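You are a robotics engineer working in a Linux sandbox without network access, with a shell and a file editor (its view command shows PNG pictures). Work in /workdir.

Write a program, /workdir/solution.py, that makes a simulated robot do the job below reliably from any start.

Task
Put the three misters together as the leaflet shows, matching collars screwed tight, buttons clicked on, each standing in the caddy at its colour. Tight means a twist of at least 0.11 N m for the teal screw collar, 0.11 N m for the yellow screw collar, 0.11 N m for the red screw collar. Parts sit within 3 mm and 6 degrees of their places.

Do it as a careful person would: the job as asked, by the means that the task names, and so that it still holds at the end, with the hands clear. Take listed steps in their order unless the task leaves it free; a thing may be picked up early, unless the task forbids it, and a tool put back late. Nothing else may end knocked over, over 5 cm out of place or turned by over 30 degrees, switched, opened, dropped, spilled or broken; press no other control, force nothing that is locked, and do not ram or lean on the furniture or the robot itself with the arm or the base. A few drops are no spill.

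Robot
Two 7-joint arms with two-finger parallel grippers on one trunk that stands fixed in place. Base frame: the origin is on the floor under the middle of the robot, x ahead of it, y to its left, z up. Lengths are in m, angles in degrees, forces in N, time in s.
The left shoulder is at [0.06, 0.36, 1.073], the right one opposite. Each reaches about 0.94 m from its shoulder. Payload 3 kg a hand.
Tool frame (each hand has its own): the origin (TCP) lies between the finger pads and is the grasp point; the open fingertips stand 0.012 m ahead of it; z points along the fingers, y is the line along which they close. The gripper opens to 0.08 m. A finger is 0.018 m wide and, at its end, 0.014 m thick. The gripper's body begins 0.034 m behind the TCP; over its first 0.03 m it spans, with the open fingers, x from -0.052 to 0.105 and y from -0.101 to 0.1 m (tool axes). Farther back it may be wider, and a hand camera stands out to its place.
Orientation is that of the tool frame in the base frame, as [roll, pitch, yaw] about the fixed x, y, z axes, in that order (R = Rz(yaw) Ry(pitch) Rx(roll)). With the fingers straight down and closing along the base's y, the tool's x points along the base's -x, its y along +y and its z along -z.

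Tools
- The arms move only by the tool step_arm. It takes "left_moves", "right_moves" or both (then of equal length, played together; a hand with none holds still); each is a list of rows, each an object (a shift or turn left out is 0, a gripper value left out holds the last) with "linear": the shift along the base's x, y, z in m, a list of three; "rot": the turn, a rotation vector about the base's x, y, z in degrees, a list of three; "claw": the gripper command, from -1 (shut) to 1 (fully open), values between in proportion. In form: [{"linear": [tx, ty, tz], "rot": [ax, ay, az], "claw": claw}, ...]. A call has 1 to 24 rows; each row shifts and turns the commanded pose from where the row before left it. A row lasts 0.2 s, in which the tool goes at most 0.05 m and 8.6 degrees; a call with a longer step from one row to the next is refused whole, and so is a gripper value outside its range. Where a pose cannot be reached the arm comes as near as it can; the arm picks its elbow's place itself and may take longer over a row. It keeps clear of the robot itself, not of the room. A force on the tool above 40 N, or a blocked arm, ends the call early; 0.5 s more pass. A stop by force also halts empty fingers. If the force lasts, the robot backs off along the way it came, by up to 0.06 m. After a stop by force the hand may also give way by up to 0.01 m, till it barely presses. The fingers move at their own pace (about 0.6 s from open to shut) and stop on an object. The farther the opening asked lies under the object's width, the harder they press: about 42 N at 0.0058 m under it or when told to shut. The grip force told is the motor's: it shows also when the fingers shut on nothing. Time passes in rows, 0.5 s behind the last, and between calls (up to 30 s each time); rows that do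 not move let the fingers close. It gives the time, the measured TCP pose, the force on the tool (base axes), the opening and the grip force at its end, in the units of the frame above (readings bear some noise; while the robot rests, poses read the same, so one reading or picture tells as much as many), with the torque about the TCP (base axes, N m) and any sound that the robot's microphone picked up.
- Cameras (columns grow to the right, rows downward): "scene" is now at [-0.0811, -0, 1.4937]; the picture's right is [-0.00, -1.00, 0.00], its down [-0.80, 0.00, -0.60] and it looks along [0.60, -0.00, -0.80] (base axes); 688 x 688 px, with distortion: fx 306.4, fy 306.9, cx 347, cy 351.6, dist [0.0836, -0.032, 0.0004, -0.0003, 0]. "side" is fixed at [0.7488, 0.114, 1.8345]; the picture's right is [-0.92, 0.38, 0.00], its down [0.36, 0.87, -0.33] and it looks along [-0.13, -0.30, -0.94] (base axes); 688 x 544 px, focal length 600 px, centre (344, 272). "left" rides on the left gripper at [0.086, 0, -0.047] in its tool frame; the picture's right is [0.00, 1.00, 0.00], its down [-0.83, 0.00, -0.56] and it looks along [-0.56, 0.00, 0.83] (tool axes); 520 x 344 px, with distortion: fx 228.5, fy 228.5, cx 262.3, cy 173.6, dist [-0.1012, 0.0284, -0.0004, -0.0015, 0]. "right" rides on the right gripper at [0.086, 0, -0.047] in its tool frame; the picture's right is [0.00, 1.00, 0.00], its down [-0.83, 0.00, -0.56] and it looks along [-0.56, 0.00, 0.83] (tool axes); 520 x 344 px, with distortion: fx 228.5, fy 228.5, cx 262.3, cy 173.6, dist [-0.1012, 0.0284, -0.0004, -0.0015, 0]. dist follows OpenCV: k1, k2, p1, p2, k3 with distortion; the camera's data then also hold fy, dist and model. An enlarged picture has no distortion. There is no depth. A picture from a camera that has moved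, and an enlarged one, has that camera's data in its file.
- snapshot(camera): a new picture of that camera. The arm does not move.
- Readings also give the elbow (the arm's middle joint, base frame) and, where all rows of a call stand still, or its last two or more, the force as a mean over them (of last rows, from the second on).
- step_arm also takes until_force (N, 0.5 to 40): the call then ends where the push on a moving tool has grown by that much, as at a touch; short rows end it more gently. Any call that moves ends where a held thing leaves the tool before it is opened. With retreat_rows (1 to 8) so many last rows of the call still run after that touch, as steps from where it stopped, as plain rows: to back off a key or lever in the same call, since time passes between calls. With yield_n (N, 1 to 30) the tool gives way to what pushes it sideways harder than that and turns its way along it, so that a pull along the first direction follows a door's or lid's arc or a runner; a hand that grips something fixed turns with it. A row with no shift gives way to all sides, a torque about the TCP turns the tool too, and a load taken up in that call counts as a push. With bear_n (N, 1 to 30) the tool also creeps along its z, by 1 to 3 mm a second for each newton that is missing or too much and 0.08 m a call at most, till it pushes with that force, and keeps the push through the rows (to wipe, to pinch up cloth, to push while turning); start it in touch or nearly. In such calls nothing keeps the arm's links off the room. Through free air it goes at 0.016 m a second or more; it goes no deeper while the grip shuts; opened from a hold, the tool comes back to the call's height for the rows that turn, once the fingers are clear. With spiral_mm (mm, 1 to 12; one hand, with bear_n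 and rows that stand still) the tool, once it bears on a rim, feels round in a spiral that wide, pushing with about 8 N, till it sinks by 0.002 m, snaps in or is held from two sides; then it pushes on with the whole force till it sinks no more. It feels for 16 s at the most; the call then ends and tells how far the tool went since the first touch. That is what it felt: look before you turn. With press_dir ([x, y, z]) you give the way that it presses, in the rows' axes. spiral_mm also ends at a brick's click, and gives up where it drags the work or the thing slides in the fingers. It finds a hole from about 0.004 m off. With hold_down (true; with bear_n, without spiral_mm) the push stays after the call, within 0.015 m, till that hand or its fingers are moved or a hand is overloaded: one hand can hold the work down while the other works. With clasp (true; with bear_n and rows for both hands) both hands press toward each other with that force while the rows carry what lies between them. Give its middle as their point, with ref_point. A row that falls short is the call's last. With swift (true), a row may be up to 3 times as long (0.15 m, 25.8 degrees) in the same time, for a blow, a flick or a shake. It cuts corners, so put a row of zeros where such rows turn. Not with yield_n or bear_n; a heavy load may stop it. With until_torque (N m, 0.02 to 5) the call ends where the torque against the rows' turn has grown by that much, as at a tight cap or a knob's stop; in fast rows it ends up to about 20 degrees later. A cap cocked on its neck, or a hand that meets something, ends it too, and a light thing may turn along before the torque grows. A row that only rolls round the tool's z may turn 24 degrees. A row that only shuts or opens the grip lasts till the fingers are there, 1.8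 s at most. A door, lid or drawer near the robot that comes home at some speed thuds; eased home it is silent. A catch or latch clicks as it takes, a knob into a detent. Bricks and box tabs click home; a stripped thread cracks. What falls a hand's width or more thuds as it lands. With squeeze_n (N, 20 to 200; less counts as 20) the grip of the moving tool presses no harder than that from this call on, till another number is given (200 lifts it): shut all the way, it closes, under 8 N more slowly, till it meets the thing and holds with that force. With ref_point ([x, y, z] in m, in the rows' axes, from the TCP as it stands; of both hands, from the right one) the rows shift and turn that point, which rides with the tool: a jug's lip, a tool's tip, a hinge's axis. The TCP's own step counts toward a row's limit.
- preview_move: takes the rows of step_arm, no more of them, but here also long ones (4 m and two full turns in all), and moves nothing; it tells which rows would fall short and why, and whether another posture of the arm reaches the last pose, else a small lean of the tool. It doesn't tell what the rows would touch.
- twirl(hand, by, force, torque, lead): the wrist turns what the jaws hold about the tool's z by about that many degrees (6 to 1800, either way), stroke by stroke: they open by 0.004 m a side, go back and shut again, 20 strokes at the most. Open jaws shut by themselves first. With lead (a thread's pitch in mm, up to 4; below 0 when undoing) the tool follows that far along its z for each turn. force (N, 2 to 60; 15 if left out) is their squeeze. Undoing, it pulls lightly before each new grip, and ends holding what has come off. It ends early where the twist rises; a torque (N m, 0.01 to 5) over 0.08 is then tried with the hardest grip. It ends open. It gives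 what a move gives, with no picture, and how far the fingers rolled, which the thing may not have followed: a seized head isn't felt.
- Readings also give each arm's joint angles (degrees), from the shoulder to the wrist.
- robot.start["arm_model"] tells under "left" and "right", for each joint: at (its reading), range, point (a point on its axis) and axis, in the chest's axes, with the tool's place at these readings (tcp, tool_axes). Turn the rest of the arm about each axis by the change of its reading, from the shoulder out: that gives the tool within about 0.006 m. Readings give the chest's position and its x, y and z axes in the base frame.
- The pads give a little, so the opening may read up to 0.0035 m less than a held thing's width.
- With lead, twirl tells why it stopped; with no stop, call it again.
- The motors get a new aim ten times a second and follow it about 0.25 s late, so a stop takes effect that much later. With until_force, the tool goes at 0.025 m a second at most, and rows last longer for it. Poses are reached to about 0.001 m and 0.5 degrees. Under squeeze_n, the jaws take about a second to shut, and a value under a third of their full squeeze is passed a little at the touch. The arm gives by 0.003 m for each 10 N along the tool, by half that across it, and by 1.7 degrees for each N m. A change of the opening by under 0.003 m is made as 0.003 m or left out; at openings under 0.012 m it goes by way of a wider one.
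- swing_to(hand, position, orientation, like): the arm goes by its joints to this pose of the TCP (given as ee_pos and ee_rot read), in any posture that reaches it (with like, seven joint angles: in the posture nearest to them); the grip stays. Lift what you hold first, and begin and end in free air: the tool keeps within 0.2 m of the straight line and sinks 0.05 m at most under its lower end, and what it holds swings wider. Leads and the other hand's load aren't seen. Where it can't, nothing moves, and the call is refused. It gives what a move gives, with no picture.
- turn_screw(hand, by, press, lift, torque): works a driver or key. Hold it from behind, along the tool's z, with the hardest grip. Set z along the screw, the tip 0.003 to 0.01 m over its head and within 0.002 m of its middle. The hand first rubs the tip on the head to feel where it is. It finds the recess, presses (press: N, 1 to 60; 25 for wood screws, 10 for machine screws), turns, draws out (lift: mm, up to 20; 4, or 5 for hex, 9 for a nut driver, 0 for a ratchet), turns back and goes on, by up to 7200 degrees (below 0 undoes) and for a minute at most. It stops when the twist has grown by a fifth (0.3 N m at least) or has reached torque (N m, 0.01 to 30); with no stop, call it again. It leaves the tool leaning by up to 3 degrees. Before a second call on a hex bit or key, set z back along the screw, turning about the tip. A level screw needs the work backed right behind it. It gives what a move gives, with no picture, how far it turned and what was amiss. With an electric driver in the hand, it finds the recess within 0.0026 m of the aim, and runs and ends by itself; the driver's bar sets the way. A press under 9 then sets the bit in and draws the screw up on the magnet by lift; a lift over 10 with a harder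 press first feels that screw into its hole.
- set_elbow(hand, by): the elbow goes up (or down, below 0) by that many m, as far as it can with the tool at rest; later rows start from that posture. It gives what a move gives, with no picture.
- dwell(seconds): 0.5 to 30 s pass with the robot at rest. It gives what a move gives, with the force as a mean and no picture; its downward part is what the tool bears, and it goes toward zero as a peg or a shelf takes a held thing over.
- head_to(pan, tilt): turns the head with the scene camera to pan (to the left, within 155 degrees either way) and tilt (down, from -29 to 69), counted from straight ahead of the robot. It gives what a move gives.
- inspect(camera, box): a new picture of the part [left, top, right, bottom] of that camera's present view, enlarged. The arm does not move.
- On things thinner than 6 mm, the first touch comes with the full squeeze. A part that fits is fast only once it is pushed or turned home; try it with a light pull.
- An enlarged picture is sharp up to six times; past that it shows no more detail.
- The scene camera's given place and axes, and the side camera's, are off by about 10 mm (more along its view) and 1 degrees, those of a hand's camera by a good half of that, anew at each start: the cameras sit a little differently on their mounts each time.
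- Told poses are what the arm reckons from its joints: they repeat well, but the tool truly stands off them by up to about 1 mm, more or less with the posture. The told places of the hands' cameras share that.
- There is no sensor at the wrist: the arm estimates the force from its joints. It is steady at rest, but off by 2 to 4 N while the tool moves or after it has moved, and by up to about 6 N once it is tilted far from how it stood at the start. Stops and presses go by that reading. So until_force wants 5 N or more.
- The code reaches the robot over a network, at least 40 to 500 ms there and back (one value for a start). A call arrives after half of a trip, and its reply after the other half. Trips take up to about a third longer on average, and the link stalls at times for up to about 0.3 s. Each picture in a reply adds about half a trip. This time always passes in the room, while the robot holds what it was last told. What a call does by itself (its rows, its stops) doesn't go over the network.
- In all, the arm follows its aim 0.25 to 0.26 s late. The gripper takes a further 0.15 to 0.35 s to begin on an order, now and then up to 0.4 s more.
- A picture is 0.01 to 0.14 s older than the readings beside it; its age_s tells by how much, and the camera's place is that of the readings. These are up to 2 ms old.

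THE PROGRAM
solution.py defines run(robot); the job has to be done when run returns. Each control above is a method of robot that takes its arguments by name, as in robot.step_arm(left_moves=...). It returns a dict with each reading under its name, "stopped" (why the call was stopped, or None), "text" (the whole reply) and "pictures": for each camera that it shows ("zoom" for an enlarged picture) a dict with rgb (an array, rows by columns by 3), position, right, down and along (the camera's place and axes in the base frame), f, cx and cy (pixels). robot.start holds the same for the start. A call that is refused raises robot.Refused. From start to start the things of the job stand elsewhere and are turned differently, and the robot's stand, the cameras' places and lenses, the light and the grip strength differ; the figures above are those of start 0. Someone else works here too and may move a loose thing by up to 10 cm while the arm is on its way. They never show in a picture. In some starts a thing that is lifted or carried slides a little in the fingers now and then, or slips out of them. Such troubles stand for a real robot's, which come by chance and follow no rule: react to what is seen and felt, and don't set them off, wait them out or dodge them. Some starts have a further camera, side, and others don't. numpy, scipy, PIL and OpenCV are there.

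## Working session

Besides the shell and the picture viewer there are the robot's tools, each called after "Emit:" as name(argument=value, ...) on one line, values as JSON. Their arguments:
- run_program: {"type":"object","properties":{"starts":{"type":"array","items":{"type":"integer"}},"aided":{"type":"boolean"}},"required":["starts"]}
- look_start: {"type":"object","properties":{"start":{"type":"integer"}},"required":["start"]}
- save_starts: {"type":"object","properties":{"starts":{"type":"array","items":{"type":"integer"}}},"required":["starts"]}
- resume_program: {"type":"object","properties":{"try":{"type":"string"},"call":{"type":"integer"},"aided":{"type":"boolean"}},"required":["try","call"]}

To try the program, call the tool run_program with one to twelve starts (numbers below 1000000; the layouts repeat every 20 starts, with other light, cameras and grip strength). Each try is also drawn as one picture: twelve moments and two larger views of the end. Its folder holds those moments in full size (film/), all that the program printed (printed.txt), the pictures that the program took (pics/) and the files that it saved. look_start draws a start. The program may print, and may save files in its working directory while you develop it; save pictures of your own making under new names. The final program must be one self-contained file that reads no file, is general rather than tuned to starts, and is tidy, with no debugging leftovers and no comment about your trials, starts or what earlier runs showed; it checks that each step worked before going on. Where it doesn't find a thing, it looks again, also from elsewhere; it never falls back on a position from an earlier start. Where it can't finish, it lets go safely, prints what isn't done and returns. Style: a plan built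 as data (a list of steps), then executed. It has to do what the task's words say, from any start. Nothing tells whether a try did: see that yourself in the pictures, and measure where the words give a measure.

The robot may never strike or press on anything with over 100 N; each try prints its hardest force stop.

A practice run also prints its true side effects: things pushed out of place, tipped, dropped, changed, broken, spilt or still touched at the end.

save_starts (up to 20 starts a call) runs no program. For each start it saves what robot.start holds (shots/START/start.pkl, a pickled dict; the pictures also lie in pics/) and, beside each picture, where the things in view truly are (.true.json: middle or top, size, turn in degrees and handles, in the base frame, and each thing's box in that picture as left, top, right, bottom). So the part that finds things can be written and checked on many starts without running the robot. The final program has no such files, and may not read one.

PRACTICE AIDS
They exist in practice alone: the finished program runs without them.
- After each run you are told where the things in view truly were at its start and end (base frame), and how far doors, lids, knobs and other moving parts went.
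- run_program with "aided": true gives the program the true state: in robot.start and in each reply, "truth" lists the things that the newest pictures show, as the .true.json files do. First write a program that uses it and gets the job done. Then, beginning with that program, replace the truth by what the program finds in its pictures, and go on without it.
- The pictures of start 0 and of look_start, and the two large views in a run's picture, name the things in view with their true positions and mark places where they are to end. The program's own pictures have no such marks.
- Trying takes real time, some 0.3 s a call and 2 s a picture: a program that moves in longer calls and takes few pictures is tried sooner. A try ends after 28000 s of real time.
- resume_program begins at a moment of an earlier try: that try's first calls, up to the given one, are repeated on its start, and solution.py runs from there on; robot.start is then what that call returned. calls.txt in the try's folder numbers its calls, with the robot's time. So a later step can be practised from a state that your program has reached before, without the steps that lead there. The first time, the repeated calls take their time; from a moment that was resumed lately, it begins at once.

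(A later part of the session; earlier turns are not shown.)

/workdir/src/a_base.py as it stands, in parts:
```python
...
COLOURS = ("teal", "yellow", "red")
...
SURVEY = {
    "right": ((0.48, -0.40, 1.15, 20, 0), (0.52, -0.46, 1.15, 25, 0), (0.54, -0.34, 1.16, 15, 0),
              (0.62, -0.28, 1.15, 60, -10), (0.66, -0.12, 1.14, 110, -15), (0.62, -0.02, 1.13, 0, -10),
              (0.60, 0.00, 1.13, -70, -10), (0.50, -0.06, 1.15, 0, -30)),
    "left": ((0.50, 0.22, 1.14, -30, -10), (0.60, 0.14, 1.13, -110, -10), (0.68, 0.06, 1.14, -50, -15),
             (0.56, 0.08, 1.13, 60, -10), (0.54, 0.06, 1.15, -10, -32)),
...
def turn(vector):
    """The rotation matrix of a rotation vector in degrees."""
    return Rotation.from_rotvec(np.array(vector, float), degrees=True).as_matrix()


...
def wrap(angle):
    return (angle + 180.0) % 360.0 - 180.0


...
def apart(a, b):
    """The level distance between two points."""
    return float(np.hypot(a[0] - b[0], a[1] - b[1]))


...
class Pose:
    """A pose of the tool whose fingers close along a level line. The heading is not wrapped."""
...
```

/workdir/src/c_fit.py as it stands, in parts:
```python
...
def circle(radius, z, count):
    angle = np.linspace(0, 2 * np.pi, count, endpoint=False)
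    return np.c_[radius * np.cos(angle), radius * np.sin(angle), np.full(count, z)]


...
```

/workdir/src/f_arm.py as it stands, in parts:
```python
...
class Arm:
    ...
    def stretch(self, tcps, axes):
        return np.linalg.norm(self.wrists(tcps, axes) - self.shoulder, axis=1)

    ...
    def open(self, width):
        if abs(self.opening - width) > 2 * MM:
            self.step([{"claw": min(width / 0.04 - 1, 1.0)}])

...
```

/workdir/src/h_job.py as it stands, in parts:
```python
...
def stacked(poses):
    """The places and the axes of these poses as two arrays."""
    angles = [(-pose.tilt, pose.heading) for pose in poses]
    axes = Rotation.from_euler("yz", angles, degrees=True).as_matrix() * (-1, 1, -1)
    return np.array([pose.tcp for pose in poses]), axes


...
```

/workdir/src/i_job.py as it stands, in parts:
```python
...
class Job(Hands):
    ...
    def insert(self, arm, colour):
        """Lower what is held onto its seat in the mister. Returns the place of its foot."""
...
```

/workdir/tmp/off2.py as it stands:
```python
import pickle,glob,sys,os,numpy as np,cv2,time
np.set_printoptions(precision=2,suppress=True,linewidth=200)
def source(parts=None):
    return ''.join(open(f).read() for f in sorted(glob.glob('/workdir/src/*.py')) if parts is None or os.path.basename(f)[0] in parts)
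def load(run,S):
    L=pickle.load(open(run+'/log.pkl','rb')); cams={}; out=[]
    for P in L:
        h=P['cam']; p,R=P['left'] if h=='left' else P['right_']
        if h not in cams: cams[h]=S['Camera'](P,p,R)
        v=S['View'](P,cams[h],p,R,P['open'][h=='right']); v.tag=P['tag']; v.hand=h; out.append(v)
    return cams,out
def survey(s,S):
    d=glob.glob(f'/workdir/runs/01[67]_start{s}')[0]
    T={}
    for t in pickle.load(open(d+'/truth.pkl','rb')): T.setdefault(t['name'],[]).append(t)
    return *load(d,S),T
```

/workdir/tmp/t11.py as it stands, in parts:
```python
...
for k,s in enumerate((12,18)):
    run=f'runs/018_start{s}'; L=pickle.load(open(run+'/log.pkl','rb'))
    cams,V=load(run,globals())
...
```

Emit:
run_program(starts=[0,1,2], aided=true)

```text
start 0: the program ran to its end; ended at 845 s after 580 calls; force stops 0; side effects: none; picture: runs/019_start0/film.png
truly, at the start (base frame, m): wooden caddy middle [0.599, 0.058, 0.816], turned -54.0 degrees; teal mister bottle middle [0.613, -0.099, 0.849], turned 159.0 degrees; spray pump middle [0.456, 0.138, 0.867], turned -45.0 degrees; yellow mister bottle middle [0.708, -0.079, 0.849], turned 116.0 degrees; spray pump middle [0.488, 0.17, 0.867], turned -45.0 degrees; red mister bottle middle [0.639, -0.196, 0.849], turned 98.0 degrees; spray pump middle [0.52, 0.202, 0.867], turned -45.0 degrees; teal screw collar middle [0.762, -0.031, 0.808], turned -20.0 degrees; spray button middle [0.521, -0.072, 0.807], turned -177.0 degrees; yellow screw collar middle [0.728, -0.299, 0.808], turned -101.0 degrees; spray button middle [0.444, 0.037, 0.807], turned 100.0 degrees; red screw collar middle [0.81, -0.081, 0.808], turned -57.0 degrees; spray button middle [0.582, -0.047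, 0.807], turned -78.0 degrees; drying stand middle [0.488, 0.17, 0.85], turned 45.0 degrees; pail's wire loop middle [0.645, 0.352, 0.898], turned to -0.0 degrees (shut 0.0, open 85.0); wide wash brush middle [0.672, 0.467, 0.901], turned -55.0 degrees
truly, at the end (base frame, m): wooden caddy middle [0.599, 0.058, 0.816], turned -54.0 degrees; teal mister bottle middle [0.566, 0.115, 0.857], turned 173.0 degrees; spray pump middle [0.456, 0.138, 0.867], turned -45.0 degrees; yellow mister bottle middle [0.605, 0.063, 0.857], turned -170.0 degrees; spray pump middle [0.488, 0.17, 0.867], turned -45.0 degrees; red mister bottle middle [0.644, 0.011, 0.857], turned 114.0 degrees; spray pump middle [0.645, 0.01, 0.874], turned -62.0 degrees; teal screw collar middle [0.762, -0.031, 0.808], turned -20.0 degrees; spray button middle [0.521, -0.072, 0.807], turned -177.0 degrees; yellow screw collar middle [0.728, -0.299, 0.808], turned -101.0 degrees; spray button middle [0.444, 0.037, 0.807], turned 100.0 degrees; red screw collar middle [0.81, -0.081, 0.808], turned -57.0 degrees; spray button middle [0.582, -0.047, 0.807], turned -78.0 degrees
truly, parts that move: pail's wire loop turns from 0 (shut) to 85 (open) degrees: -0 at the start, -0 to -0 on the way, -0 at the end
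.8 0.2 0.1] true red mister bottle d [-0.3 -1.2] z [0.8, 0.899] tilt 0
  568.9      paint 0.97
  574.6   grip right 20.2 [ -0.    0.  -99.6] F 42
  579.7   #100 hold bottle 0.88 [ -0.    0.  -99.6] d [-0.4  0.8  0. ] dtilt -0.0 z 852.0 true red mister bottle d [ 0.4 -0.6] z [0.852, 0.951] tilt 0
  581.2   #101 caddy 0.71 shift [0.3 0.2 0. ]
  594.8   lower True h 77 [ 0.4  0.5 -0.1] [-0.2 -2.1  1.8]
  598.8   #102 NECK 0.86 [643.2  10.9 808. ] shift [-0.   0.2 -0. ] true red mister bottle d [0.8 0.1] z [0.808, 0.907] tilt 0
  598.8 == put a pump into the red bottle
  598.8 choose the red mister's pump 0.0 ('right', 95, 0)
  603.8   #103 PUMP 0.95 [519.  201.8 900. ] shift [-2.8 -0.  -0. ] true spray pump d [1.  0.2] z [0.81, 0.924] tilt 0
  608.8   grip right 11.0 [  0.3   0.  -16.3] F 42
  614.0   #104 hold pump 0.80 [  0.3   0.  -16.3] d [ 0.5  0.4 -0.2] dtilt -0.1 z 1013.3 true spray pump d [ 0.3 -0.8] z [0.923, 1.037] tilt 0
  615.5   #105 NECK 0.60 [643.6  11.  808. ] shift [0.4 0.1 0. ] true red mister bottle d [ 0.4 -0. ] z [0.808, 0.907] tilt 0
  631.4   lower True h 77 [ 0.6  0.2 -0.3] [ 0.7 -0.3  2.4]
  635.1   #106 NECK 0.80 [643.5  10.9 808. ] shift [ 0.3  0.  -0. ] true red mister bottle d [0.5 0.1] z [0.808, 0.907] tilt 0
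  635.1   #106 PUMP 0.87 [644.1  10.6 907. ] shift [ 0.8 -0.3  0. ] true spray pump d [ 0.9 -0.6] z [0.817, 0.931] tilt 0
  635.1 == look for the collars and buttons again
look for the collars and buttons again: the left arm does not reach [0.7 0.1 1.1]
look for the collars and buttons again: the left arm does not reach [0.7 0.1 1.1]
look for the collars and buttons again: the left arm does not reach [0.7 0.1 1.1]
look for the collars and buttons again: the left arm does not reach [0.7 0.1 1.1]
Not done: stand the teal bottle in the caddy
Not done: stand the yellow bottle in the caddy
Not done: put a pump into the teal bottle
Not done: put a pump into the yellow bottle
Not done: look for the collars and buttons again
Not done: start the teal collar on its thread
Not done: screw the teal collar down
Not done: twist the teal collar tight
Not done: start the yellow collar on its thread
Not done: screw the yellow collar down
Not done: twist the yellow collar tight
Not done: start the red collar on its thread
Not done: screw the red collar down
Not done: twist the red collar tight
Not done: click a button onto the teal mister
Not done: click a button onto the yellow mister
Not done: click a button onto the red mister
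  844.8 end

start 1: the program ran to its end; ended at 936 s after 660 calls; force stops 0; side effects: none; picture: runs/019_start1/film.png
truly, at the start (base frame, m): wooden caddy middle [0.61, 0.115, 0.816], turned -45.0 degrees; teal mister bottle middle [0.657, -0.151, 0.849], turned 169.0 degrees; spray pump middle [0.456, 0.209, 0.867], turned -45.0 degrees; yellow mister bottle middle [0.757, 0.024, 0.849], turned -70.0 degrees; spray pump middle [0.488, 0.24, 0.867], turned -45.0 degrees; red mister bottle middle [0.609, -0.037, 0.849], turned -164.0 degrees; spray pump middle [0.52, 0.272, 0.867], turned -45.0 degrees; teal screw collar middle [0.803, -0.013, 0.808], turned 33.0 degrees; spray button middle [0.508, 0.114, 0.807], turned 77.0 degrees; yellow screw collar middle [0.716, -0.112, 0.808], turned 87.0 degrees; spray button middle [0.589, 0.036, 0.807], turned 109.0 degrees; red screw collar middle [0.682, -0.013, 0.808], turned 157.0 degrees; spray button middle [0.498, -0.027, 0.807], turned -91.0 degrees; drying stand middle [0.488, 0.24, 0.85], turned 45.0 degrees; pail's wire loop middle [0.645, 0.422, 0.898], turned to -0.0 degrees (shut 0.0, open 85.0); wide wash brush middle [0.672, 0.538, 0.901], turned -55.0 degrees
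truly, at the end (base frame, m): wooden caddy middle [0.61, 0.115, 0.816], turned -45.0 degrees; teal mister bottle middle [0.57, 0.166, 0.857], turned -164.0 degrees; spray pump middle [0.456, 0.209, 0.867], turned -45.0 degrees; yellow mister bottle middle [0.616, 0.121, 0.857], turned -67.0 degrees; spray pump middle [0.616, 0.121, 0.874], turned -62.0 degrees; red mister bottle middle [0.662, 0.074, 0.857], turned -19.0 degrees; spray pump middle [0.662, 0.075, 0.874], turned 72.0 degrees; teal screw collar middle [0.803, -0.013, 0.808], turned 33.0 degrees; spray button middle [0.508, 0.114, 0.807], turned 77.0 degrees; yellow screw collar middle [0.716, -0.112, 0.808], turned 87.0 degrees; spray button middle [0.589, 0.036, 0.807], turned 109.0 degrees; red screw collar middle [0.662, 0.074, 0.903], turned 34.0 degrees; spray button middle [0.662, 0.075, 0.931], turned -74.0 degrees; pail's wire loop middle [0.645, 0.422, 0.898], turned to -0.0 degrees (shut 0.0, open 85.0)
truly, parts that move: pail's wire loop turns from 0 (shut) to 85 (open) degrees: -0 at the start, -0 to -0 on the way, -0 at the end
COLLAR 0.74 [661.4  74.4 898.9] shift [ 0.1 -0.4 -0.7] true red screw collar d [0.6 0.6] z [0.898, 0.915] tilt 0
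  762.7   grip left 27.7 [  0.3   0.  -15.2] F 30
  774.3   stroke 599 z 896.4 -172.6
  788.1   #128 COLLAR 0.63 [661.4  74.3 896.2] shift [ 0.1 -0.5 -0.2] true red screw collar d [0.6 0.7] z [0.896, 0.913] tilt 0
  796.4   grip left 27.7 [  0.   -0.  -14.7] F 30
  805.9   stroke 819 z 895.7 -97.6
  808.7 == twist the red collar tight
  817.4   #129 COLLAR 0.60 [660.3  74.5 895.5] shift [-1.  -0.3 -0.2] true red screw collar d [0.7 0.5] z [0.895, 0.912] tilt 0
  827.9   grip left 28.3 [ -0.8  -0.  -15. ] F 30
  834.8   #130 hold mister 0.90 [  -0.8   -0.  -102.5] d [-0.2 -0.5  0.5] dtilt -0.4 z 1045.5 true red mister bottle d [-0.2  0.3] z [1.045, 1.144] tilt 0
  869.5   twist [19 19 20 19 18 19 18 18 27 34 38 30 31 26 39 49 52 33 64]
  882.6   #131 hold mister 0.76 [  -1.    -0.5 -102. ] d [ 0.4  0.4 -0.1] dtilt 0.1 z 851.5 true red mister bottle d [ 0.7 -0.2] z [0.851, 0.95] tilt 1
  884.0   #132 caddy 0.80 shift [-0.4  0.1  0.2]
  894.2   lower True h -70 [ 0.1 -0.1  0.3] [-0.2 -3.3  3.6]
  897.7   #133 CAPPED 0.69 [661.3  74.1 895. ] shift [-0.  -0.1  0. ] true spray pump d [0.7 0.9] z [0.817, 0.931] tilt 0
  897.7 == click a button onto the red mister
  897.7 choose the red mister's button 0.0 ('left', -86, 0)
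  903.6   #134 BUTTON 0.94 [498.  -27.3 800. ] shift [ 0.5  0.2 -0. ] true spray button d [-0.   0.3] z [0.8, 0.815] tilt 0
  903.6      paint 0.98
  911.0   grip left 15.0 [  0.1  -0.  -15.8] F 30
  916.1   #135 hold button 1.00 [  0.1  -0.  -15.8] d [ 0.7 -0.   0.2] dtilt 0.7 z 952.0 true spray button d [0.7 0.5] z [0.952, 0.967] tilt 0
  917.5   #136 CAPPED 0.66 [661.3  74.1 895.1] shift [-0.1 -0.   0.1] true spray pump d [0.7 0.9] z [0.817, 0.931] tilt 0
  927.4 HEARD snap
  927.4   lower True h -70 [ 0.1 -0.5 -0.9] [-1.5 -5.1  3.1]
  932.2   #137 BUTTON 1.00 [661.7  74.5 923. ] shift [ 0.3  0.3 -0. ] true spray button d [0.3 0.5] z [0.923, 0.938] tilt 0
Not done: stand the teal bottle in the caddy
Not done: put a pump into the teal bottle
Not done: put a pump into the yellow bottle
Not done: start the teal collar on its thread
Not done: screw the teal collar down
Not done: twist the teal collar tight
Not done: start the yellow collar on its thread
Not done: screw the yellow collar down
Not done: twist the yellow collar tight
Not done: click a button onto the teal mister
Not done: click a button onto the yellow mister
  936.1 end

start 2: the program ran to its end; ended at 1221 s after 807 calls; force stops 0; side effects: none; picture: runs/019_start2/film.png
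truly, at the start (base frame, m): wooden caddy middle [0.612, -0.029, 0.816], turned -39.0 degrees; teal mister bottle middle [0.68, -0.184, 0.849], turned -49.0 degrees; spray pump middle [0.45, 0.035, 0.867], turned -41.0 degrees; yellow mister bottle middle [0.76, -0.088, 0.849], turned -61.0 degrees; spray pump middle [0.479, 0.069, 0.867], turned -41.0 degrees; red mister bottle middle [0.491, -0.093, 0.849], turned -147.0 degrees; spray pump middle [0.509, 0.103, 0.867], turned -41.0 degrees; teal screw collar middle [0.794, -0.157, 0.808], turned -122.0 degrees; spray button middle [0.41, -0.054, 0.807], turned 20.0 degrees; yellow screw collar middle [0.707, -0.242, 0.808], turned -104.0 degrees; spray button middle [0.581, -0.137, 0.807], turned -22.0 degrees; red screw collar middle [0.756, -0.209, 0.808], turned -34.0 degrees; spray button middle [0.459, -0.041, 0.807], turned -19.0 degrees; pail's wire loop middle [0.645, 0.281, 0.898], turned to -0.0 degrees (shut 0.0, open 85.0); wide wash brush middle [0.672, 0.396, 0.901], turned -55.0 degrees; black flat brush middle [0.691, 0.41, 0.902], turned -48.0 degrees
truly, at the end (base frame, m): wooden caddy middle [0.613, -0.029, 0.816], turned -39.0 degrees; teal mister bottle middle [0.568, 0.018, 0.857], turned 65.0 degrees; spray pump middle [0.568, 0.018, 0.874], turned 74.0 degrees; yellow mister bottle middle [0.619, -0.023, 0.857], turned 74.0 degrees; spray pump middle [0.618, -0.024, 0.874], turned 64.0 degrees; red mister bottle middle [0.669, -0.065, 0.857], turned -32.0 degrees; spray pump middle [0.669, -0.064, 0.874], turned 63.0 degrees; teal screw collar middle [0.568, 0.018, 0.903], turned 158.0 degrees; spray button middle [0.618, -0.024, 0.931], turned 0.0 degrees; yellow screw collar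 middle [0.619, -0.023, 0.903], turned -111.0 degrees; spray button middle [0.568, 0.018, 0.931], turned -9.0 degrees; red screw collar middle [0.669, -0.065, 0.903], turned -5.0 degrees; spray button middle [0.669, -0.064, 0.931], turned -1.0 degrees
truly, parts that move: pail's wire loop turns from 0 (shut) to 85 (open) degrees: -0 at the start, -0 to -0 on the way, -0 at the end
[669.3 -65.2 895. ] shift [ 0.4 -1.1  0. ] true spray pump d [-0.3  1.2] z [0.817, 0.931] tilt 0
 1086.1 == click a button onto the teal mister
 1086.1 choose the teal mister's button 0.0 ('right', 68, 0)
 1092.3   #86 BUTTON 0.93 [ 581.6 -137.7  800. ] shift [ 1.6 -0.2 -0. ] true spray button d [-0.6  0.7] z [0.8, 0.815] tilt 0
 1092.3      paint 0.96
 1100.5   grip right 15.0 [  0.1   0.  -15.6] F 25
 1106.2   #87 hold button 1.00 [  0.1   0.  -15.6] d [ 0.6  0.  -0.3] dtilt 0.6 z 952.3 true spray button d [-0.9 -0.5] z [0.953, 0.968] tilt 0
 1107.9   #88 CAPPED 0.73 [568.8  18.2 895. ] shift [ 0.4 -0.3  0. ] true spray pump d [-0.8 -0.2] z [0.817, 0.931] tilt 0
 1122.5   lower True h 81 [ 1.1  0.4 -0.3] [-0.5  0.7  2.3]
 1124.5 HEARD snap
 1129.9   #89 BUTTON 0.98 [568.7  17.9 923. ] shift [ 0.3 -0.5 -0. ] true spray button d [-0.7  0.1] z [0.923, 0.938] tilt 0
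 1129.9 == click a button onto the yellow mister
 1129.9 choose the yellow mister's button 1.4 ('right', 96, 7)
 1134.9   #90 BUTTON 0.99 [410.1 -54.  800. ] shift [ 0.1 -1.5 -0. ] true spray button d [-0.1 -0. ] z [0.8, 0.815] tilt 0
 1134.9      paint 0.94
 1147.1   grip right 15.0 [  0.3   0.  -14.9] F 25
 1152.4   #91 hold button 1.00 [  0.3   0.  -14.9] d [ 0.7  0.1 -0.2] dtilt 0.5 z 952.7 true spray button d [-0.5 -0.5] z [0.953, 0.968] tilt 0
 1154.1   #92 CAPPED 0.68 [617.7 -23.3 895. ] shift [-0.9 -0.5  0. ] true spray pump d [-0.7 -0.7] z [0.817, 0.931] tilt 0
 1166.2 HEARD snap
 1168.8   lower True h 76 [ 1.2  0.3 -1.5] [0.3 0.9 1.3]
 1174.1   #93 BUTTON 1.00 [618.6 -24.2 923. ] shift [-0.  -1.4 -0. ] true spray button d [-0.6  0.2] z [0.923, 0.938] tilt 0
 1174.1 == click a button onto the red mister
 1174.1 choose the red mister's button 5.9 ('right', 53, 20)
 1180.8   #94 BUTTON 0.96 [459.  -41.6 799.9] shift [ 1.5 -1.6 -0.1] true spray button d [0.  0.6] z [0.8, 0.815] tilt 0
 1180.8      paint 0.89
 1188.3   grip right 14.7 [ -0.2   0.  -17. ] F 25
 1195.0   #95 hold button 0.92 [ -0.2   0.  -17. ] d [ 0.9  0.1 -0.2] dtilt 0.6 z 951.3 true spray button d [-0.8 -0.6] z [0.952, 0.967] tilt 1
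 1196.7   #96 CAPPED 0.81 [669.4 -65.1 895.1] shift [ 0.5 -1.   0.1] true spray pump d [-0.4  1.1] z [0.817, 0.931] tilt 0
 1209.7 HEARD snap
 1211.3   lower True h 70 [ 0.4  0.3 -1. ] [-1.3  1.8  0. ]
 1216.7   #97 BUTTON 1.00 [669.4 -64.1 923. ] shift [ 0.5 -0.1  0. ] true spray button d [-0.4  0.1] z [0.923, 0.938] tilt 0
All three misters are put together and stand in the caddy.
 1220.9 end
```

```bash
cd /workdir; cat > tmp/sl.py <<'E'
import pickle,sys,cv2,numpy as np,glob
# usage: sl.py RUN_start idx,idx,... | tag  [cols] [scale]
L=pickle.load(open(glob.glob('/workdir/runs/'+sys.argv[1])[0]+'/log.pkl','rb')); sel=sys.argv[2].split(','); cols=int(sys.argv[3]) if len(sys.argv)>3 else 3
sc=float(sys.argv[4]) if len(sys.argv)>4 else 1
ims=[]
for i,P in enumerate(L):
    if str(i) in sel or P['tag'] in sel:
        im=cv2.imdecode(P['jpg'],1)[...,::-1].copy()
        if 'mask' in P: m=cv2.imdecode(P['mask'],0); im[(cv2.morphologyEx(m,cv2.MORPH_GRADIENT,np.ones((2,2)))>0)]=(255,128,0)
        im=cv2.resize(im,(int(520*sc),int(346*sc)),interpolation=cv2.INTER_AREA); k=np.array(im.shape[1::-1])/np.array(cv2.imdecode(P['jpg'],0).shape[::-1])
        for n,f in enumerate(P['fits']):
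            for p in f['px']: cv2.circle(im,tuple(int(a) for a in (p+.5)*k),1 if sc>.8 else 0,[(255,0,255),(0,255,0)][n%2],-1)
        im=im[::-1,::-1].copy(); cv2.putText(im,'%d %s '%(i,P['tag'][:12])+' '.join('%.2f'%f['share'] for f in P['fits']),(4,14),0,.45,(0,0,255)); ims.append(im)
while len(ims)%cols: ims.append(ims[0]*0)
cv2.imwrite('/workdir/tmp/a.png',np.vstack([np.hstack(ims[i:i+cols]) for i in range(0,len(ims),cols)]))
E
grep -v '^   *the ' runs/019_start0/printed.txt | cut -c1-170 | head -60; echo; grep -E '^[a-z]|twist|STOP' runs/019_start1/printed.txt runs/019_start2/printed.txt | cut -c1-200
```

```text
    0.0 == find the caddy and the parts
   31.5   calib 0.98 [604.5  62.8 306.3  -6.4  -0.9   4.4   1.2   1.8   0.3]
   51.1   calib 0.98 [604.7  62.9 306.3  -6.1  -0.2   4.2   1.8   1.6   1. ]
   83.3   calib 1.00 [605.5  62.3 306.4  -5.5  -2.2   3.4   4.   -3.   -4.7]
   98.5   calib 0.99 [605.4  62.3 306.3  -4.8  -1.3   4.7   5.2  -4.6  -4.3]
   98.5 read caddy [605.4  62.3 306.3] stand (array([0.5, 0.2, 0.8]), 45.0) leaflet (array([ 865. , -374.8,  800. ]), np.float64(-45.0)) bare 801
   98.5 == stand the teal bottle in the caddy
   98.5 choose the teal mister's bottle 0.0 ('left', -84, 0)
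  112.6   #19 BOTTLE 0.91 [613.5 -99.9 800. ] shift [ 1.   0.1 -0. ] true teal mister bottle d [-0.5  0.9] z [0.8, 0.899] tilt 0
  112.6      paint 0.92
  120.4   grip left 20.9 [ -0.1  -0.  -98.8] F 42
  126.3   #20 hold bottle 0.92 [ -0.1  -0.  -98.8] d [-0.3  0.3 -0. ] dtilt -0.1 z 852.5 true teal mister bottle d [-0.3  0.3] z [0.852, 0.952] tilt 0
  127.8   #21 caddy 1.00 shift [ 0.1 -0.1 -0. ]
  142.0   lower True h -70 [-0.4 -0.5  0.2] [0.7 0.  0.9]
  146.0   #22 NECK 0.00 [567.  114.7 808. ] shift [0. 0. 0.] true teal mister bottle d [-1.   0.3] z [0.808, 0.907] tilt 0
stand the teal bottle in the caddy: the teal mister does not look as it should
  207.1 read caddy [605.4  62.3 306.3] stand (array([0.5, 0.2, 0.8]), 45.0) leaflet (array([ 865. , -374.8,  800. ]), np.float64(-45.0)) bare 831
stand the teal bottle in the caddy: the teal mister's bottle is not to be seen
  272.6 read caddy [605.4  62.3 306.3] stand (array([0.5, 0.2, 0.8]), 45.0) leaflet (array([ 865. , -374.8,  800. ]), np.float64(-45.0)) bare 855
stand the teal bottle in the caddy: the teal mister's bottle is not to be seen
  338.2 read caddy [605.4  62.3 306.3] stand (array([0.5, 0.2, 0.8]), 45.0) leaflet (array([ 865. , -374.8,  800. ]), np.float64(-45.0)) bare 845
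stand the teal bottle in the caddy: the teal mister's bottle is not to be seen
  338.2 == stand the yellow bottle in the caddy
  338.2 choose the yellow mister's bottle 0.7 ('right', 8, 0)
  356.1   #62 BOTTLE 0.92 [707.9 -78.5 800. ] shift [ 0.4 -1.  -0. ] true yellow mister bottle d [ 0.1 -0.5] z [0.8, 0.899] tilt 0
  356.1      paint 0.79
  367.4   grip right 20.2 [  1.    0.  -98.6] F 42
  373.4   #63 hold bottle 0.84 [  1.    0.  -98.6] d [-0.2  0.5  0. ] dtilt -0.1 z 853.0 true yellow mister bottle d [ 1.1 -0.2] z [0.853, 0.952] tilt 0
  375.0   #64 caddy 0.84 shift [-0.9  0.7 -0. ]
  388.6   lower True h 82 [-0.2  0.4  0.2] [ 0.6 -1.3  0.9]
  392.3   #65 NECK 0.00 [604.5  62.9 808. ] shift [0. 0. 0.] true yellow mister bottle d [0.5 0.1] z [0.808, 0.907] tilt 0
stand the yellow bottle in the caddy: the yellow mister does not look as it should
  453.7 read caddy [604.5  62.9 306.3] stand (array([0.5, 0.2, 0.8]), 45.0) leaflet (array([ 865. , -374.8,  800. ]), np.float64(-45.0)) bare 860
stand the yellow bottle in the caddy: the yellow mister's bottle is not to be seen
stand the yellow bottle in the caddy: the left arm does not reach [0.7 0.1 1.1]
stand the yellow bottle in the caddy: the left arm does not reach [0.7 0.1 1.1]
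  559.1 == stand the red bottle in the caddy
  559.1 choose the red mister's bottle 0.5 ('right', 60, 0)
  568.9   #99 BOTTLE 0.92 [ 639.3 -194.8  800.1] shift [1.8 0.2 0.1] true red mister bottle d [-0.3 -1.2] z [0.8, 0.899] tilt 0
  568.9      paint 0.97
  574.6   grip right 20.2 [ -0.    0.  -99.6] F 42
  579.7   #100 hold bottle 0.88 [ -0.    0.  -99.6] d [-0.4  0.8  0. ] dtilt -0.0 z 852.0 true red mister bottle d [ 0.4 -0.6] z [0.852, 0.951] tilt 0
  581.2   #101 caddy 0.71 shift [0.3 0.2 0. ]
  594.8   lower True h 77 [ 0.4  0.5 -0.1] [-0.2 -2.1  1.8]
  598.8   #102 NECK 0.86 [643.2  10.9 808. ] shift [-0.   0.2 -0. ] true red mister bottle d [0.8 0.1] z [0.808, 0.907] tilt 0
  598.8 == put a pump into the red bottle
  598.8 choose the red mister's pump 0.0 ('right', 95, 0)
  603.8   #103 PUMP 0.95 [519.  201.8 900. ] shift [-2.8 -0.  -0. ] true spray pump d [1.  0.2] z [0.81, 0.924] tilt 0
  608.8   grip right 11.0 [  0.3   0.  -16.3] F 42
  614.0   #104 hold pump 0.80 [  0.3   0.  -16.3] d [ 0.5  0.4 -0.2] dtilt -0.1 z 1013.3 true spray pump d [ 0.3 -0.8] z [0.923, 1.037] tilt 0
  615.5   #105 NECK 0.60 [643.6  11.  808. ] shift [0.4 0.1 0. ] true red mister bottle d [ 0.4 -0. ] z [0.808, 0.907] tilt 0
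  631.4   lower True h 77 [ 0.6  0.2 -0.3] [ 0.7 -0.3  2.4]
  635.1   #106 NECK 0.80 [643.5  10.9 808. ] shift [ 0.3  0.  -0. ] true red mister bottle d [0.5 0.1] z [0.808, 0.907] tilt 0
  635.1   #106 PUMP 0.87 [644.1  10.6 907. ] shift [ 0.8 -0.3  0. ] true spray pump d [ 0.9 -0.6] z [0.817, 0.931] tilt 0
  635.1 == look for the collars and buttons again
look for the collars and buttons again: the left arm does not reach [0.7 0.1 1.1]
look for the collars and buttons again: the left arm does not reach [0.7 0.1 1.1]
look for the collars and buttons again: the left arm does not reach [0.7 0.1 1.1]
look for the collars and buttons again: the left arm does not reach [0.7 0.1 1.1]
Not done: stand the teal bottle in the caddy

runs/019_start1/printed.txt:stand the teal bottle in the caddy: the teal mister does not look as it should
runs/019_start1/printed.txt:stand the teal bottle in the caddy: the teal mister's bottle is not to be seen
runs/019_start1/printed.txt:stand the teal bottle in the caddy: the teal mister's bottle is not to be seen
runs/019_start1/printed.txt:stand the teal bottle in the caddy: the teal mister's bottle is not to be seen
runs/019_start1/printed.txt:put a pump into the yellow bottle: the yellow mister does not look as it should
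runs/019_start1/printed.txt:put a pump into the yellow bottle: the yellow mister's pump is not where it was seen
runs/019_start1/printed.txt:put a pump into the yellow bottle: the right arm does not reach [ 0.6 -0.   1.1]
runs/019_start1/printed.txt:put a pump into the yellow bottle: the yellow mister's pump is not where it was seen
runs/019_start1/printed.txt:  808.7 == twist the red collar tight
runs/019_start1/printed.txt:  869.5   twist [19 19 20 19 18 19 18 18 27 34 38 30 31 26 39 49 52 33 64]
runs/019_start1/printed.txt:Not done: twist the teal collar tight
runs/019_start1/printed.txt:Not done: twist the yellow collar tight
runs/019_start2/printed.txt:  544.9 == twist the teal collar tight
runs/019_start2/printed.txt:  607.5   twist [-29 -30 -29 -28 -29 -29 -28 -32 -16 -10  -4  -7  15  21]
runs/019_start2/printed.txt:  765.1 == twist the yellow collar tight
runs/019_start2/printed.txt:  824.9   twist [-38 -40 -34 -40 -33 -34 -38 -34 -11 -12   7   3   4]
runs/019_start2/printed.txt:  989.6 == twist the red collar tight
runs/019_start2/printed.txt: 1055.1   twist [-30 -37 -37 -43 -27 -34 -36 -30 -18  -9   1  -2   2]
```

```bash
cd /workdir && python - <<'E'
import sys; sys.path.insert(0,'tmp')
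from off2 import *
exec(source())
for side in SURVEY:
    a=Arm(None,side)
    print(side,[round(float(a.stretch(*stacked([Pose(np.array(p[:3]),*p[3:])]))[0]),3) for p in SURVEY[side]])
E
tail -12 runs/019_start0/calls.txt | cut -c1-260; sed -n '/== put a pump into the teal/,/== twist the yellow/p' runs/019_start2/printed.txt | grep -v '^   *the ' | cut -c1-150;  python tmp/sl.py 019_start2 20,21,22,23,32,33,34,35,58,59,60,61 4 .75
```

```text
right [0.438, 0.477, 0.49, 0.579, 0.623, 0.659, 0.61, 0.615]
left [0.5, 0.562, 0.713, 0.552, 0.662]
569 828.1 s step_arm
570 830.9 s step_arm
571 832.1 s dwell
572 832.3 s snapshot
573 834.8 s step_arm
574 836.0 s dwell
575 836.2 s snapshot
576 838.6 s step_arm
577 839.5 s step_arm
578 840.3 s step_arm
579 841.2 s step_arm
580 844.8 s step_arm
  232.5 == put a pump into the teal bottle
  232.5 choose the teal mister's pump 0.0 ('right', 90, 0)
  237.9   #31 PUMP 0.92 [450.3  35.  900. ] shift [ 0.4  0.9 -0. ] true spray pump d [-0.3  0. ] z [0.81, 0.924] tilt 0
  244.2   grip right 11.2 [ -0.1   0.  -16.2] F 25
  249.0   #32 hold pump 0.71 [ -0.1   0.  -16.2] d [ 0.1  0.3 -0. ] dtilt -0.4 z 1014.2 true spray pump d [-0.8 -0.3] z [0.924, 1.038] tilt 0
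  250.7   #33 NECK 0.72 [567.8  17.7 808. ] shift [-0.2  0.7  0. ] true teal mister bottle d [-0.8  0.3] z [0.808, 0.907] tilt 0
  264.7   lower True h 81 [0.5 0.2 0.1] [-0.4 -0.5  2.6]
  268.8   #34 NECK 0.77 [567.8  17.7 808. ] shift [-0.1  0.7  0. ] true teal mister bottle d [-0.8  0.3] z [0.808, 0.907] tilt 0
  268.8   #34 PUMP 0.87 [568.5  17.7 907. ] shift [0.5 0.6 0. ] true spray pump d [-0.5  0.3] z [0.817, 0.931] tilt 0
  268.8 == put a pump into the yellow bottle
  268.8 choose the yellow mister's pump 0.0 ('right', 90, 0)
  272.2   #35 PUMP 0.93 [479.7  69.2 900. ] shift [-0.3  1.7 -0. ] true spray pump d [-0.7 -0.2] z [0.81, 0.924] tilt 0
  284.2   grip right 11.2 [  0.2  -0.  -16.2] F 25
  291.5   #36 hold pump 0.79 [  0.2  -0.  -16.2] d [-0.2  0.3  0.1] dtilt -0.9 z 1013.1 true spray pump d [-0.6 -0.5] z [0.923, 1.037] tilt 0
  293.2   #37 NECK 0.70 [618.6 -22.7 808. ] shift [0.1 0.4 0. ] true yellow mister bottle d [-0.6 -0.3] z [0.808, 0.907] tilt 0
  307.0   lower True h 76 [-0.4  0.4  0.1] [-0.9 -0.4  1.7]
  311.1   #38 NECK 0.71 [618.6 -22.9 808. ] shift [0.  0.2 0. ] true yellow mister bottle d [-0.6 -0.1] z [0.808, 0.907] tilt 0
  311.1   #38 PUMP 0.82 [618.5 -22.5 907. ] shift [ 0.   0.7 -0. ] true spray pump d [-0.5 -0.5] z [0.817, 0.931] tilt 0
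  311.1 == put a pump into the red bottle
  311.1 choose the red mister's pump 0.0 ('right', 90, 0)
  315.0   #39 PUMP 0.91 [508.9 103.5 900. ] shift [-1.2  2.6  0. ] true spray pump d [ 0.1 -0.5] z [0.81, 0.924] tilt 0
  325.5   grip right 11.2 [  0.2   0.  -16.3] F 25
  333.0   #40 hold pump 0.80 [  0.2   0.  -16.3] d [-0.3  0.3 -0.2] dtilt -0.6 z 1013.9 true spray pump d [ 0.7 -0. ] z [0.924, 1.038] tilt 0
  334.6   #41 NECK 0.69 [667.7 -64.7 808. ] shift [0.2 0.2 0. ] true red mister bottle d [ 0.3 -0.3] z [0.808, 0.907] tilt 0
  350.3   lower True h 70 [ 0.4  0.5 -0.1] [0.9 0.5 2.1]
  354.3   #42 NECK 0.78 [667.9 -64.8 808. ] shift [ 0.3  0.1 -0. ] true red mister bottle d [ 0.1 -0.2] z [0.808, 0.907] tilt 0
  354.3   #42 PUMP 0.91 [668.1 -64.5 907. ] shift [ 0.6  0.4 -0. ] true spray pump d [-0.1  0.5] z [0.817, 0.931] tilt 0
  354.3 == look for the collars and buttons again
  415.2 read caddy [618.4 -23.1 320.6] stand (array([0.5, 0.1, 0.8]), 48.0) leaflet (array([ 868.4, -491.8,  800. ]), np.float64(-42.0)) bare 905
  415.2 == start the teal collar on its thread
  415.2 choose the teal mister's collar 1.7 ('right', 60, 0)
  435.2   #56 COLLAR 0.93 [ 794.6 -157.2  800.1] shift [2.1 0.3 0.1] true teal screw collar d [-0.6  0.2] z [0.8, 0.817] tilt 0
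  435.2      paint 0.88
  445.3   grip right 28.5 [ -0.2   0.  -15.7] F 25
  456.3   #57 hold collar 0.79 [ -0.2   0.  -15.7] d [-0.3  0.1  0.1] dtilt -0.0 z 950.2 true teal screw collar d [-0.1  0. ] z [0.95, 0.967] tilt 0
  457.9   #58 NECK 0.76 [567.9  17.9 808. ] shift [-0.1  0.8  0. ] true teal mister bottle d [-0.9  0.1] z [0.808, 0.907] tilt 0
  457.9   #58 PUMP 0.95 [568.6  17.7 907. ] shift [ 0.6  0.7 -0. ] true spray pump d [-0.6  0.3] z [0.817, 0.931] tilt 0
  471.6   lower True h 231 [0.5 0.3 0.9] [-0.9 -0.5  2.3]
  478.9   stroke 299 z 898.4 98.4
  481.8 == screw the teal collar down
  493.7   #59 COLLAR 0.76 [568.   17.9 898.6] shift [0.  0.9 0.2] true teal screw collar d [-1.  -0.9] z [0.898, 0.915] tilt 0
  497.8   grip right 28.5 [ -0.2  -0.  -15.5] F 25
  510.1   stroke 599 z 895.8 96.0
  523.9   #60 COLLAR 0.67 [567.4  17.5 896.1] shift [-0.6  0.5  0.3] true teal screw collar d [-0.4 -0.5] z [0.896, 0.913] tilt 0
  532.0   grip right 28.5 [  0.2   0.  -14.1] F 25
  542.0   stroke 820 z 894.7 20.6
  544.9 == twist the teal collar tight
  553.9   #61 COLLAR 0.61 [567.4  17.7 895.2] shift [-0.6  0.7  0.5] true teal screw collar d [-0.4  0.3] z [0.895, 0.912] tilt 0
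  565.9   grip right 27.8 [ -0.8  -0.  -15.4] F 26
  575.5   #62 hold mister 0.94 [  -0.8   -0.  -102.6] d [-0.1 -0.6  0.3] dtilt -0.4 z 1046.6 true teal mister bottle d [-0.  -0.4] z [1.046, 1.146] ti
  607.5   twist [-29 -30 -29 -28 -29 -29 -28 -32 -16 -10  -4  -7  15  21]
  621.3   #63 hold mister 0.90 [  -0.9   -0.6 -102.3] d [-0.   0.   0.1] dtilt -0.0 z 852.4 true teal mister bottle d [-0.  -0.3] z [0.852, 0.951] til
  623.0   #64 caddy 0.93 shift [-0.3  0.7  0.1]
  637.3   lower True h 81 [ 0.4 -0.5  0. ] [-1.2  1.1  1.2]
  641.2   #65 CAPPED 0.75 [568.3  18.1 895.1] shift [ 0.5 -0.7  0.1] true spray pump d [-0.3 -0.1] z [0.817, 0.931] tilt 0
  641.2 == start the yellow collar on its thread
  641.2 choose the yellow mister's collar 1.4 ('right', -14, 0)
  653.4   #66 COLLAR 0.85 [ 706.9 -242.1  800.1] shift [1.9 0.4 0.1] true yellow screw collar d [0.1 0.1] z [0.8, 0.817] tilt 0
  653.4      paint 0.41
  662.3   grip right 28.5 [  0.2   0.  -14.9] F 25
  679.1   #67 hold collar 0.88 [  0.2   0.  -14.9] d [-0.3  0.1  0.2] dtilt 0.0 z 950.1 true yellow screw collar d [-0.6 -0.7] z [0.95, 0.967] tilt 0
  680.7   #68 NECK 0.63 [618.9 -23.  808. ] shift [ 0.7 -0.6 -0. ] true yellow mister bottle d [-0.9 -0. ] z [0.808, 0.907] tilt 0
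  680.7   #68 PUMP 0.91 [618.9 -22.5 907. ] shift [ 0.6 -0.1  0. ] true spray pump d [-0.9 -0.5] z [0.817, 0.931] tilt 0
  693.3   lower True h 226 [0.4 0.2 1.1] [-0.6  0.4  1.7]
  700.5   stroke 299 z 898.6 93.6
  703.2 == screw the yellow collar down
  714.1   #69 COLLAR 0.79 [619.1 -21.8 898.8] shift [0.8 0.6 0.2] true yellow screw collar d [-1.1 -0.2] z [0.898, 0.915] tilt 0
  719.4   grip right 28.5 [ -0.   -0.  -14.6] F 25
  731.6   stroke 599 z 895.9 93.3
  745.4   #70 COLLAR 0.72 [618.8 -21.7 896.4] shift [0.6 0.7 0.4] true yellow screw collar d [-0.8 -0.3] z [0.896, 0.913] tilt 0
  752.4   grip right 28.5 [  0.1  -0.  -14.6] F 25
  762.4   stroke 819 z 895.3 18.3
  765.1 == twist the yellow collar tight
```

View /workdir/tmp/a.png

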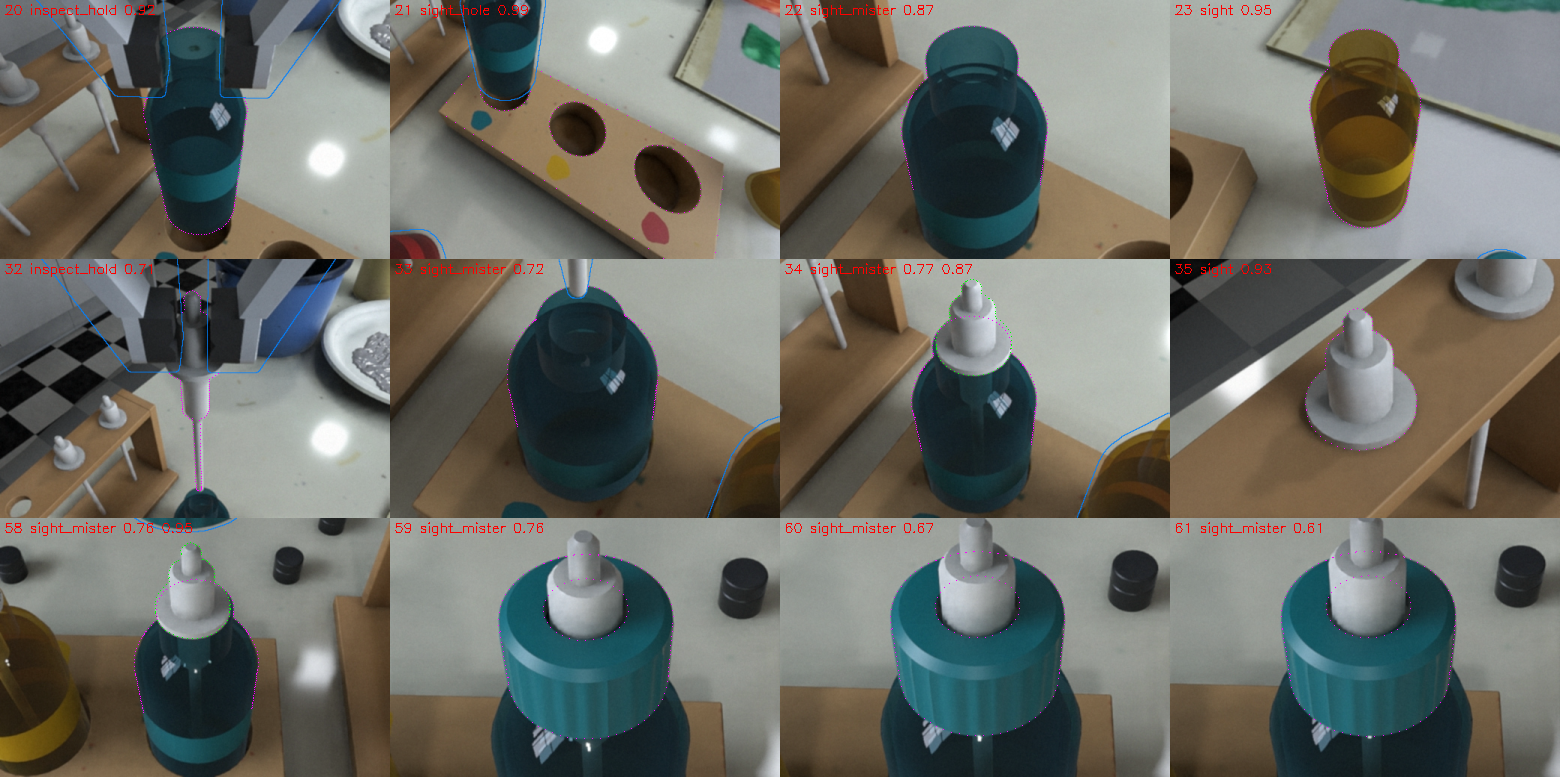

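```bash
cd /workdir && cat > tmp/t12.py <<'E'
import sys; sys.path.insert(0,'tmp')
from off2 import *
exec(source())
for s in range(20):
    cad,st,lf,feet,bare,cams,T=pickle.load(open(f'tmp/bench{s}.pkl','rb'))
    R=turn([0,0,cad.heading]); o=[]
    for k,f in feet.items():
        if k[0] in('button','collar') and f is not None:
            p=((f-cad.middle)@R)[:2]*1e3
            if abs(p[0])<140 and abs(p[1])<90: o.append((k[0],p.round().tolist()))
    print(s,o,'stand',(((st[0]-cad.middle)@R)[:2]*1e3).round(),round(wrap(st[1]-cad.heading)), [(((feet['button',c]-st[0])@turn([0,0,st[1]]))[:2]*1e3).round().tolist() for c in COLOURS if apart(feet['button',c],st[0])<.13])
E
python tmp/t12.py
```

```text
0 [('button', [76.0, -83.0])] stand [-154.  -29.] 99 []
1 [('button', [-73.0, -80.0]), ('button', [40.0, -80.0])] stand [-174.   -4.] 90 [[-76.0, -101.0]]
2 [] stand [-164.  -18.] 87 [[-97.0, -57.0]]
3 [('button', [13.0, -88.0])] stand [-151.  -45.] 96 [[-58.0, -62.0]]
4 [] stand [-154.  -16.] 81 []
5 [] stand [-152.   -9.] 95 []
6 [] stand [-158.  -14.] 78 []
7 [] stand [-147.  -51.] 104 []
8 [] stand [-159.   -9.] 79 []
9 [] stand [-97.  96.] 13 []
10 [] stand [191.  59.] -83 []
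11 [('button', [39.0, -82.0])] stand [-142.  -79.] 95 []
12 [] stand [-146.  -48.] 104 []
13 [] stand [-152.  -28.] 107 []
14 [] stand [ 36. 218.] -44 [[31.0, -100.0]]
15 [] stand [-189.   -8.] 100 []
16 [('button', [17.0, -84.0])] stand [-152.  -21.] 92 []
17 [('button', [-91.0, -89.0])] stand [-156.  -12.] 79 [[-64.0, -78.0]]
18 [('button', [134.0, 40.0])] stand [-149.    5.] 89 []
19 [('button', [44.0, -84.0])] stand [-145.  -68.] 104 []
```

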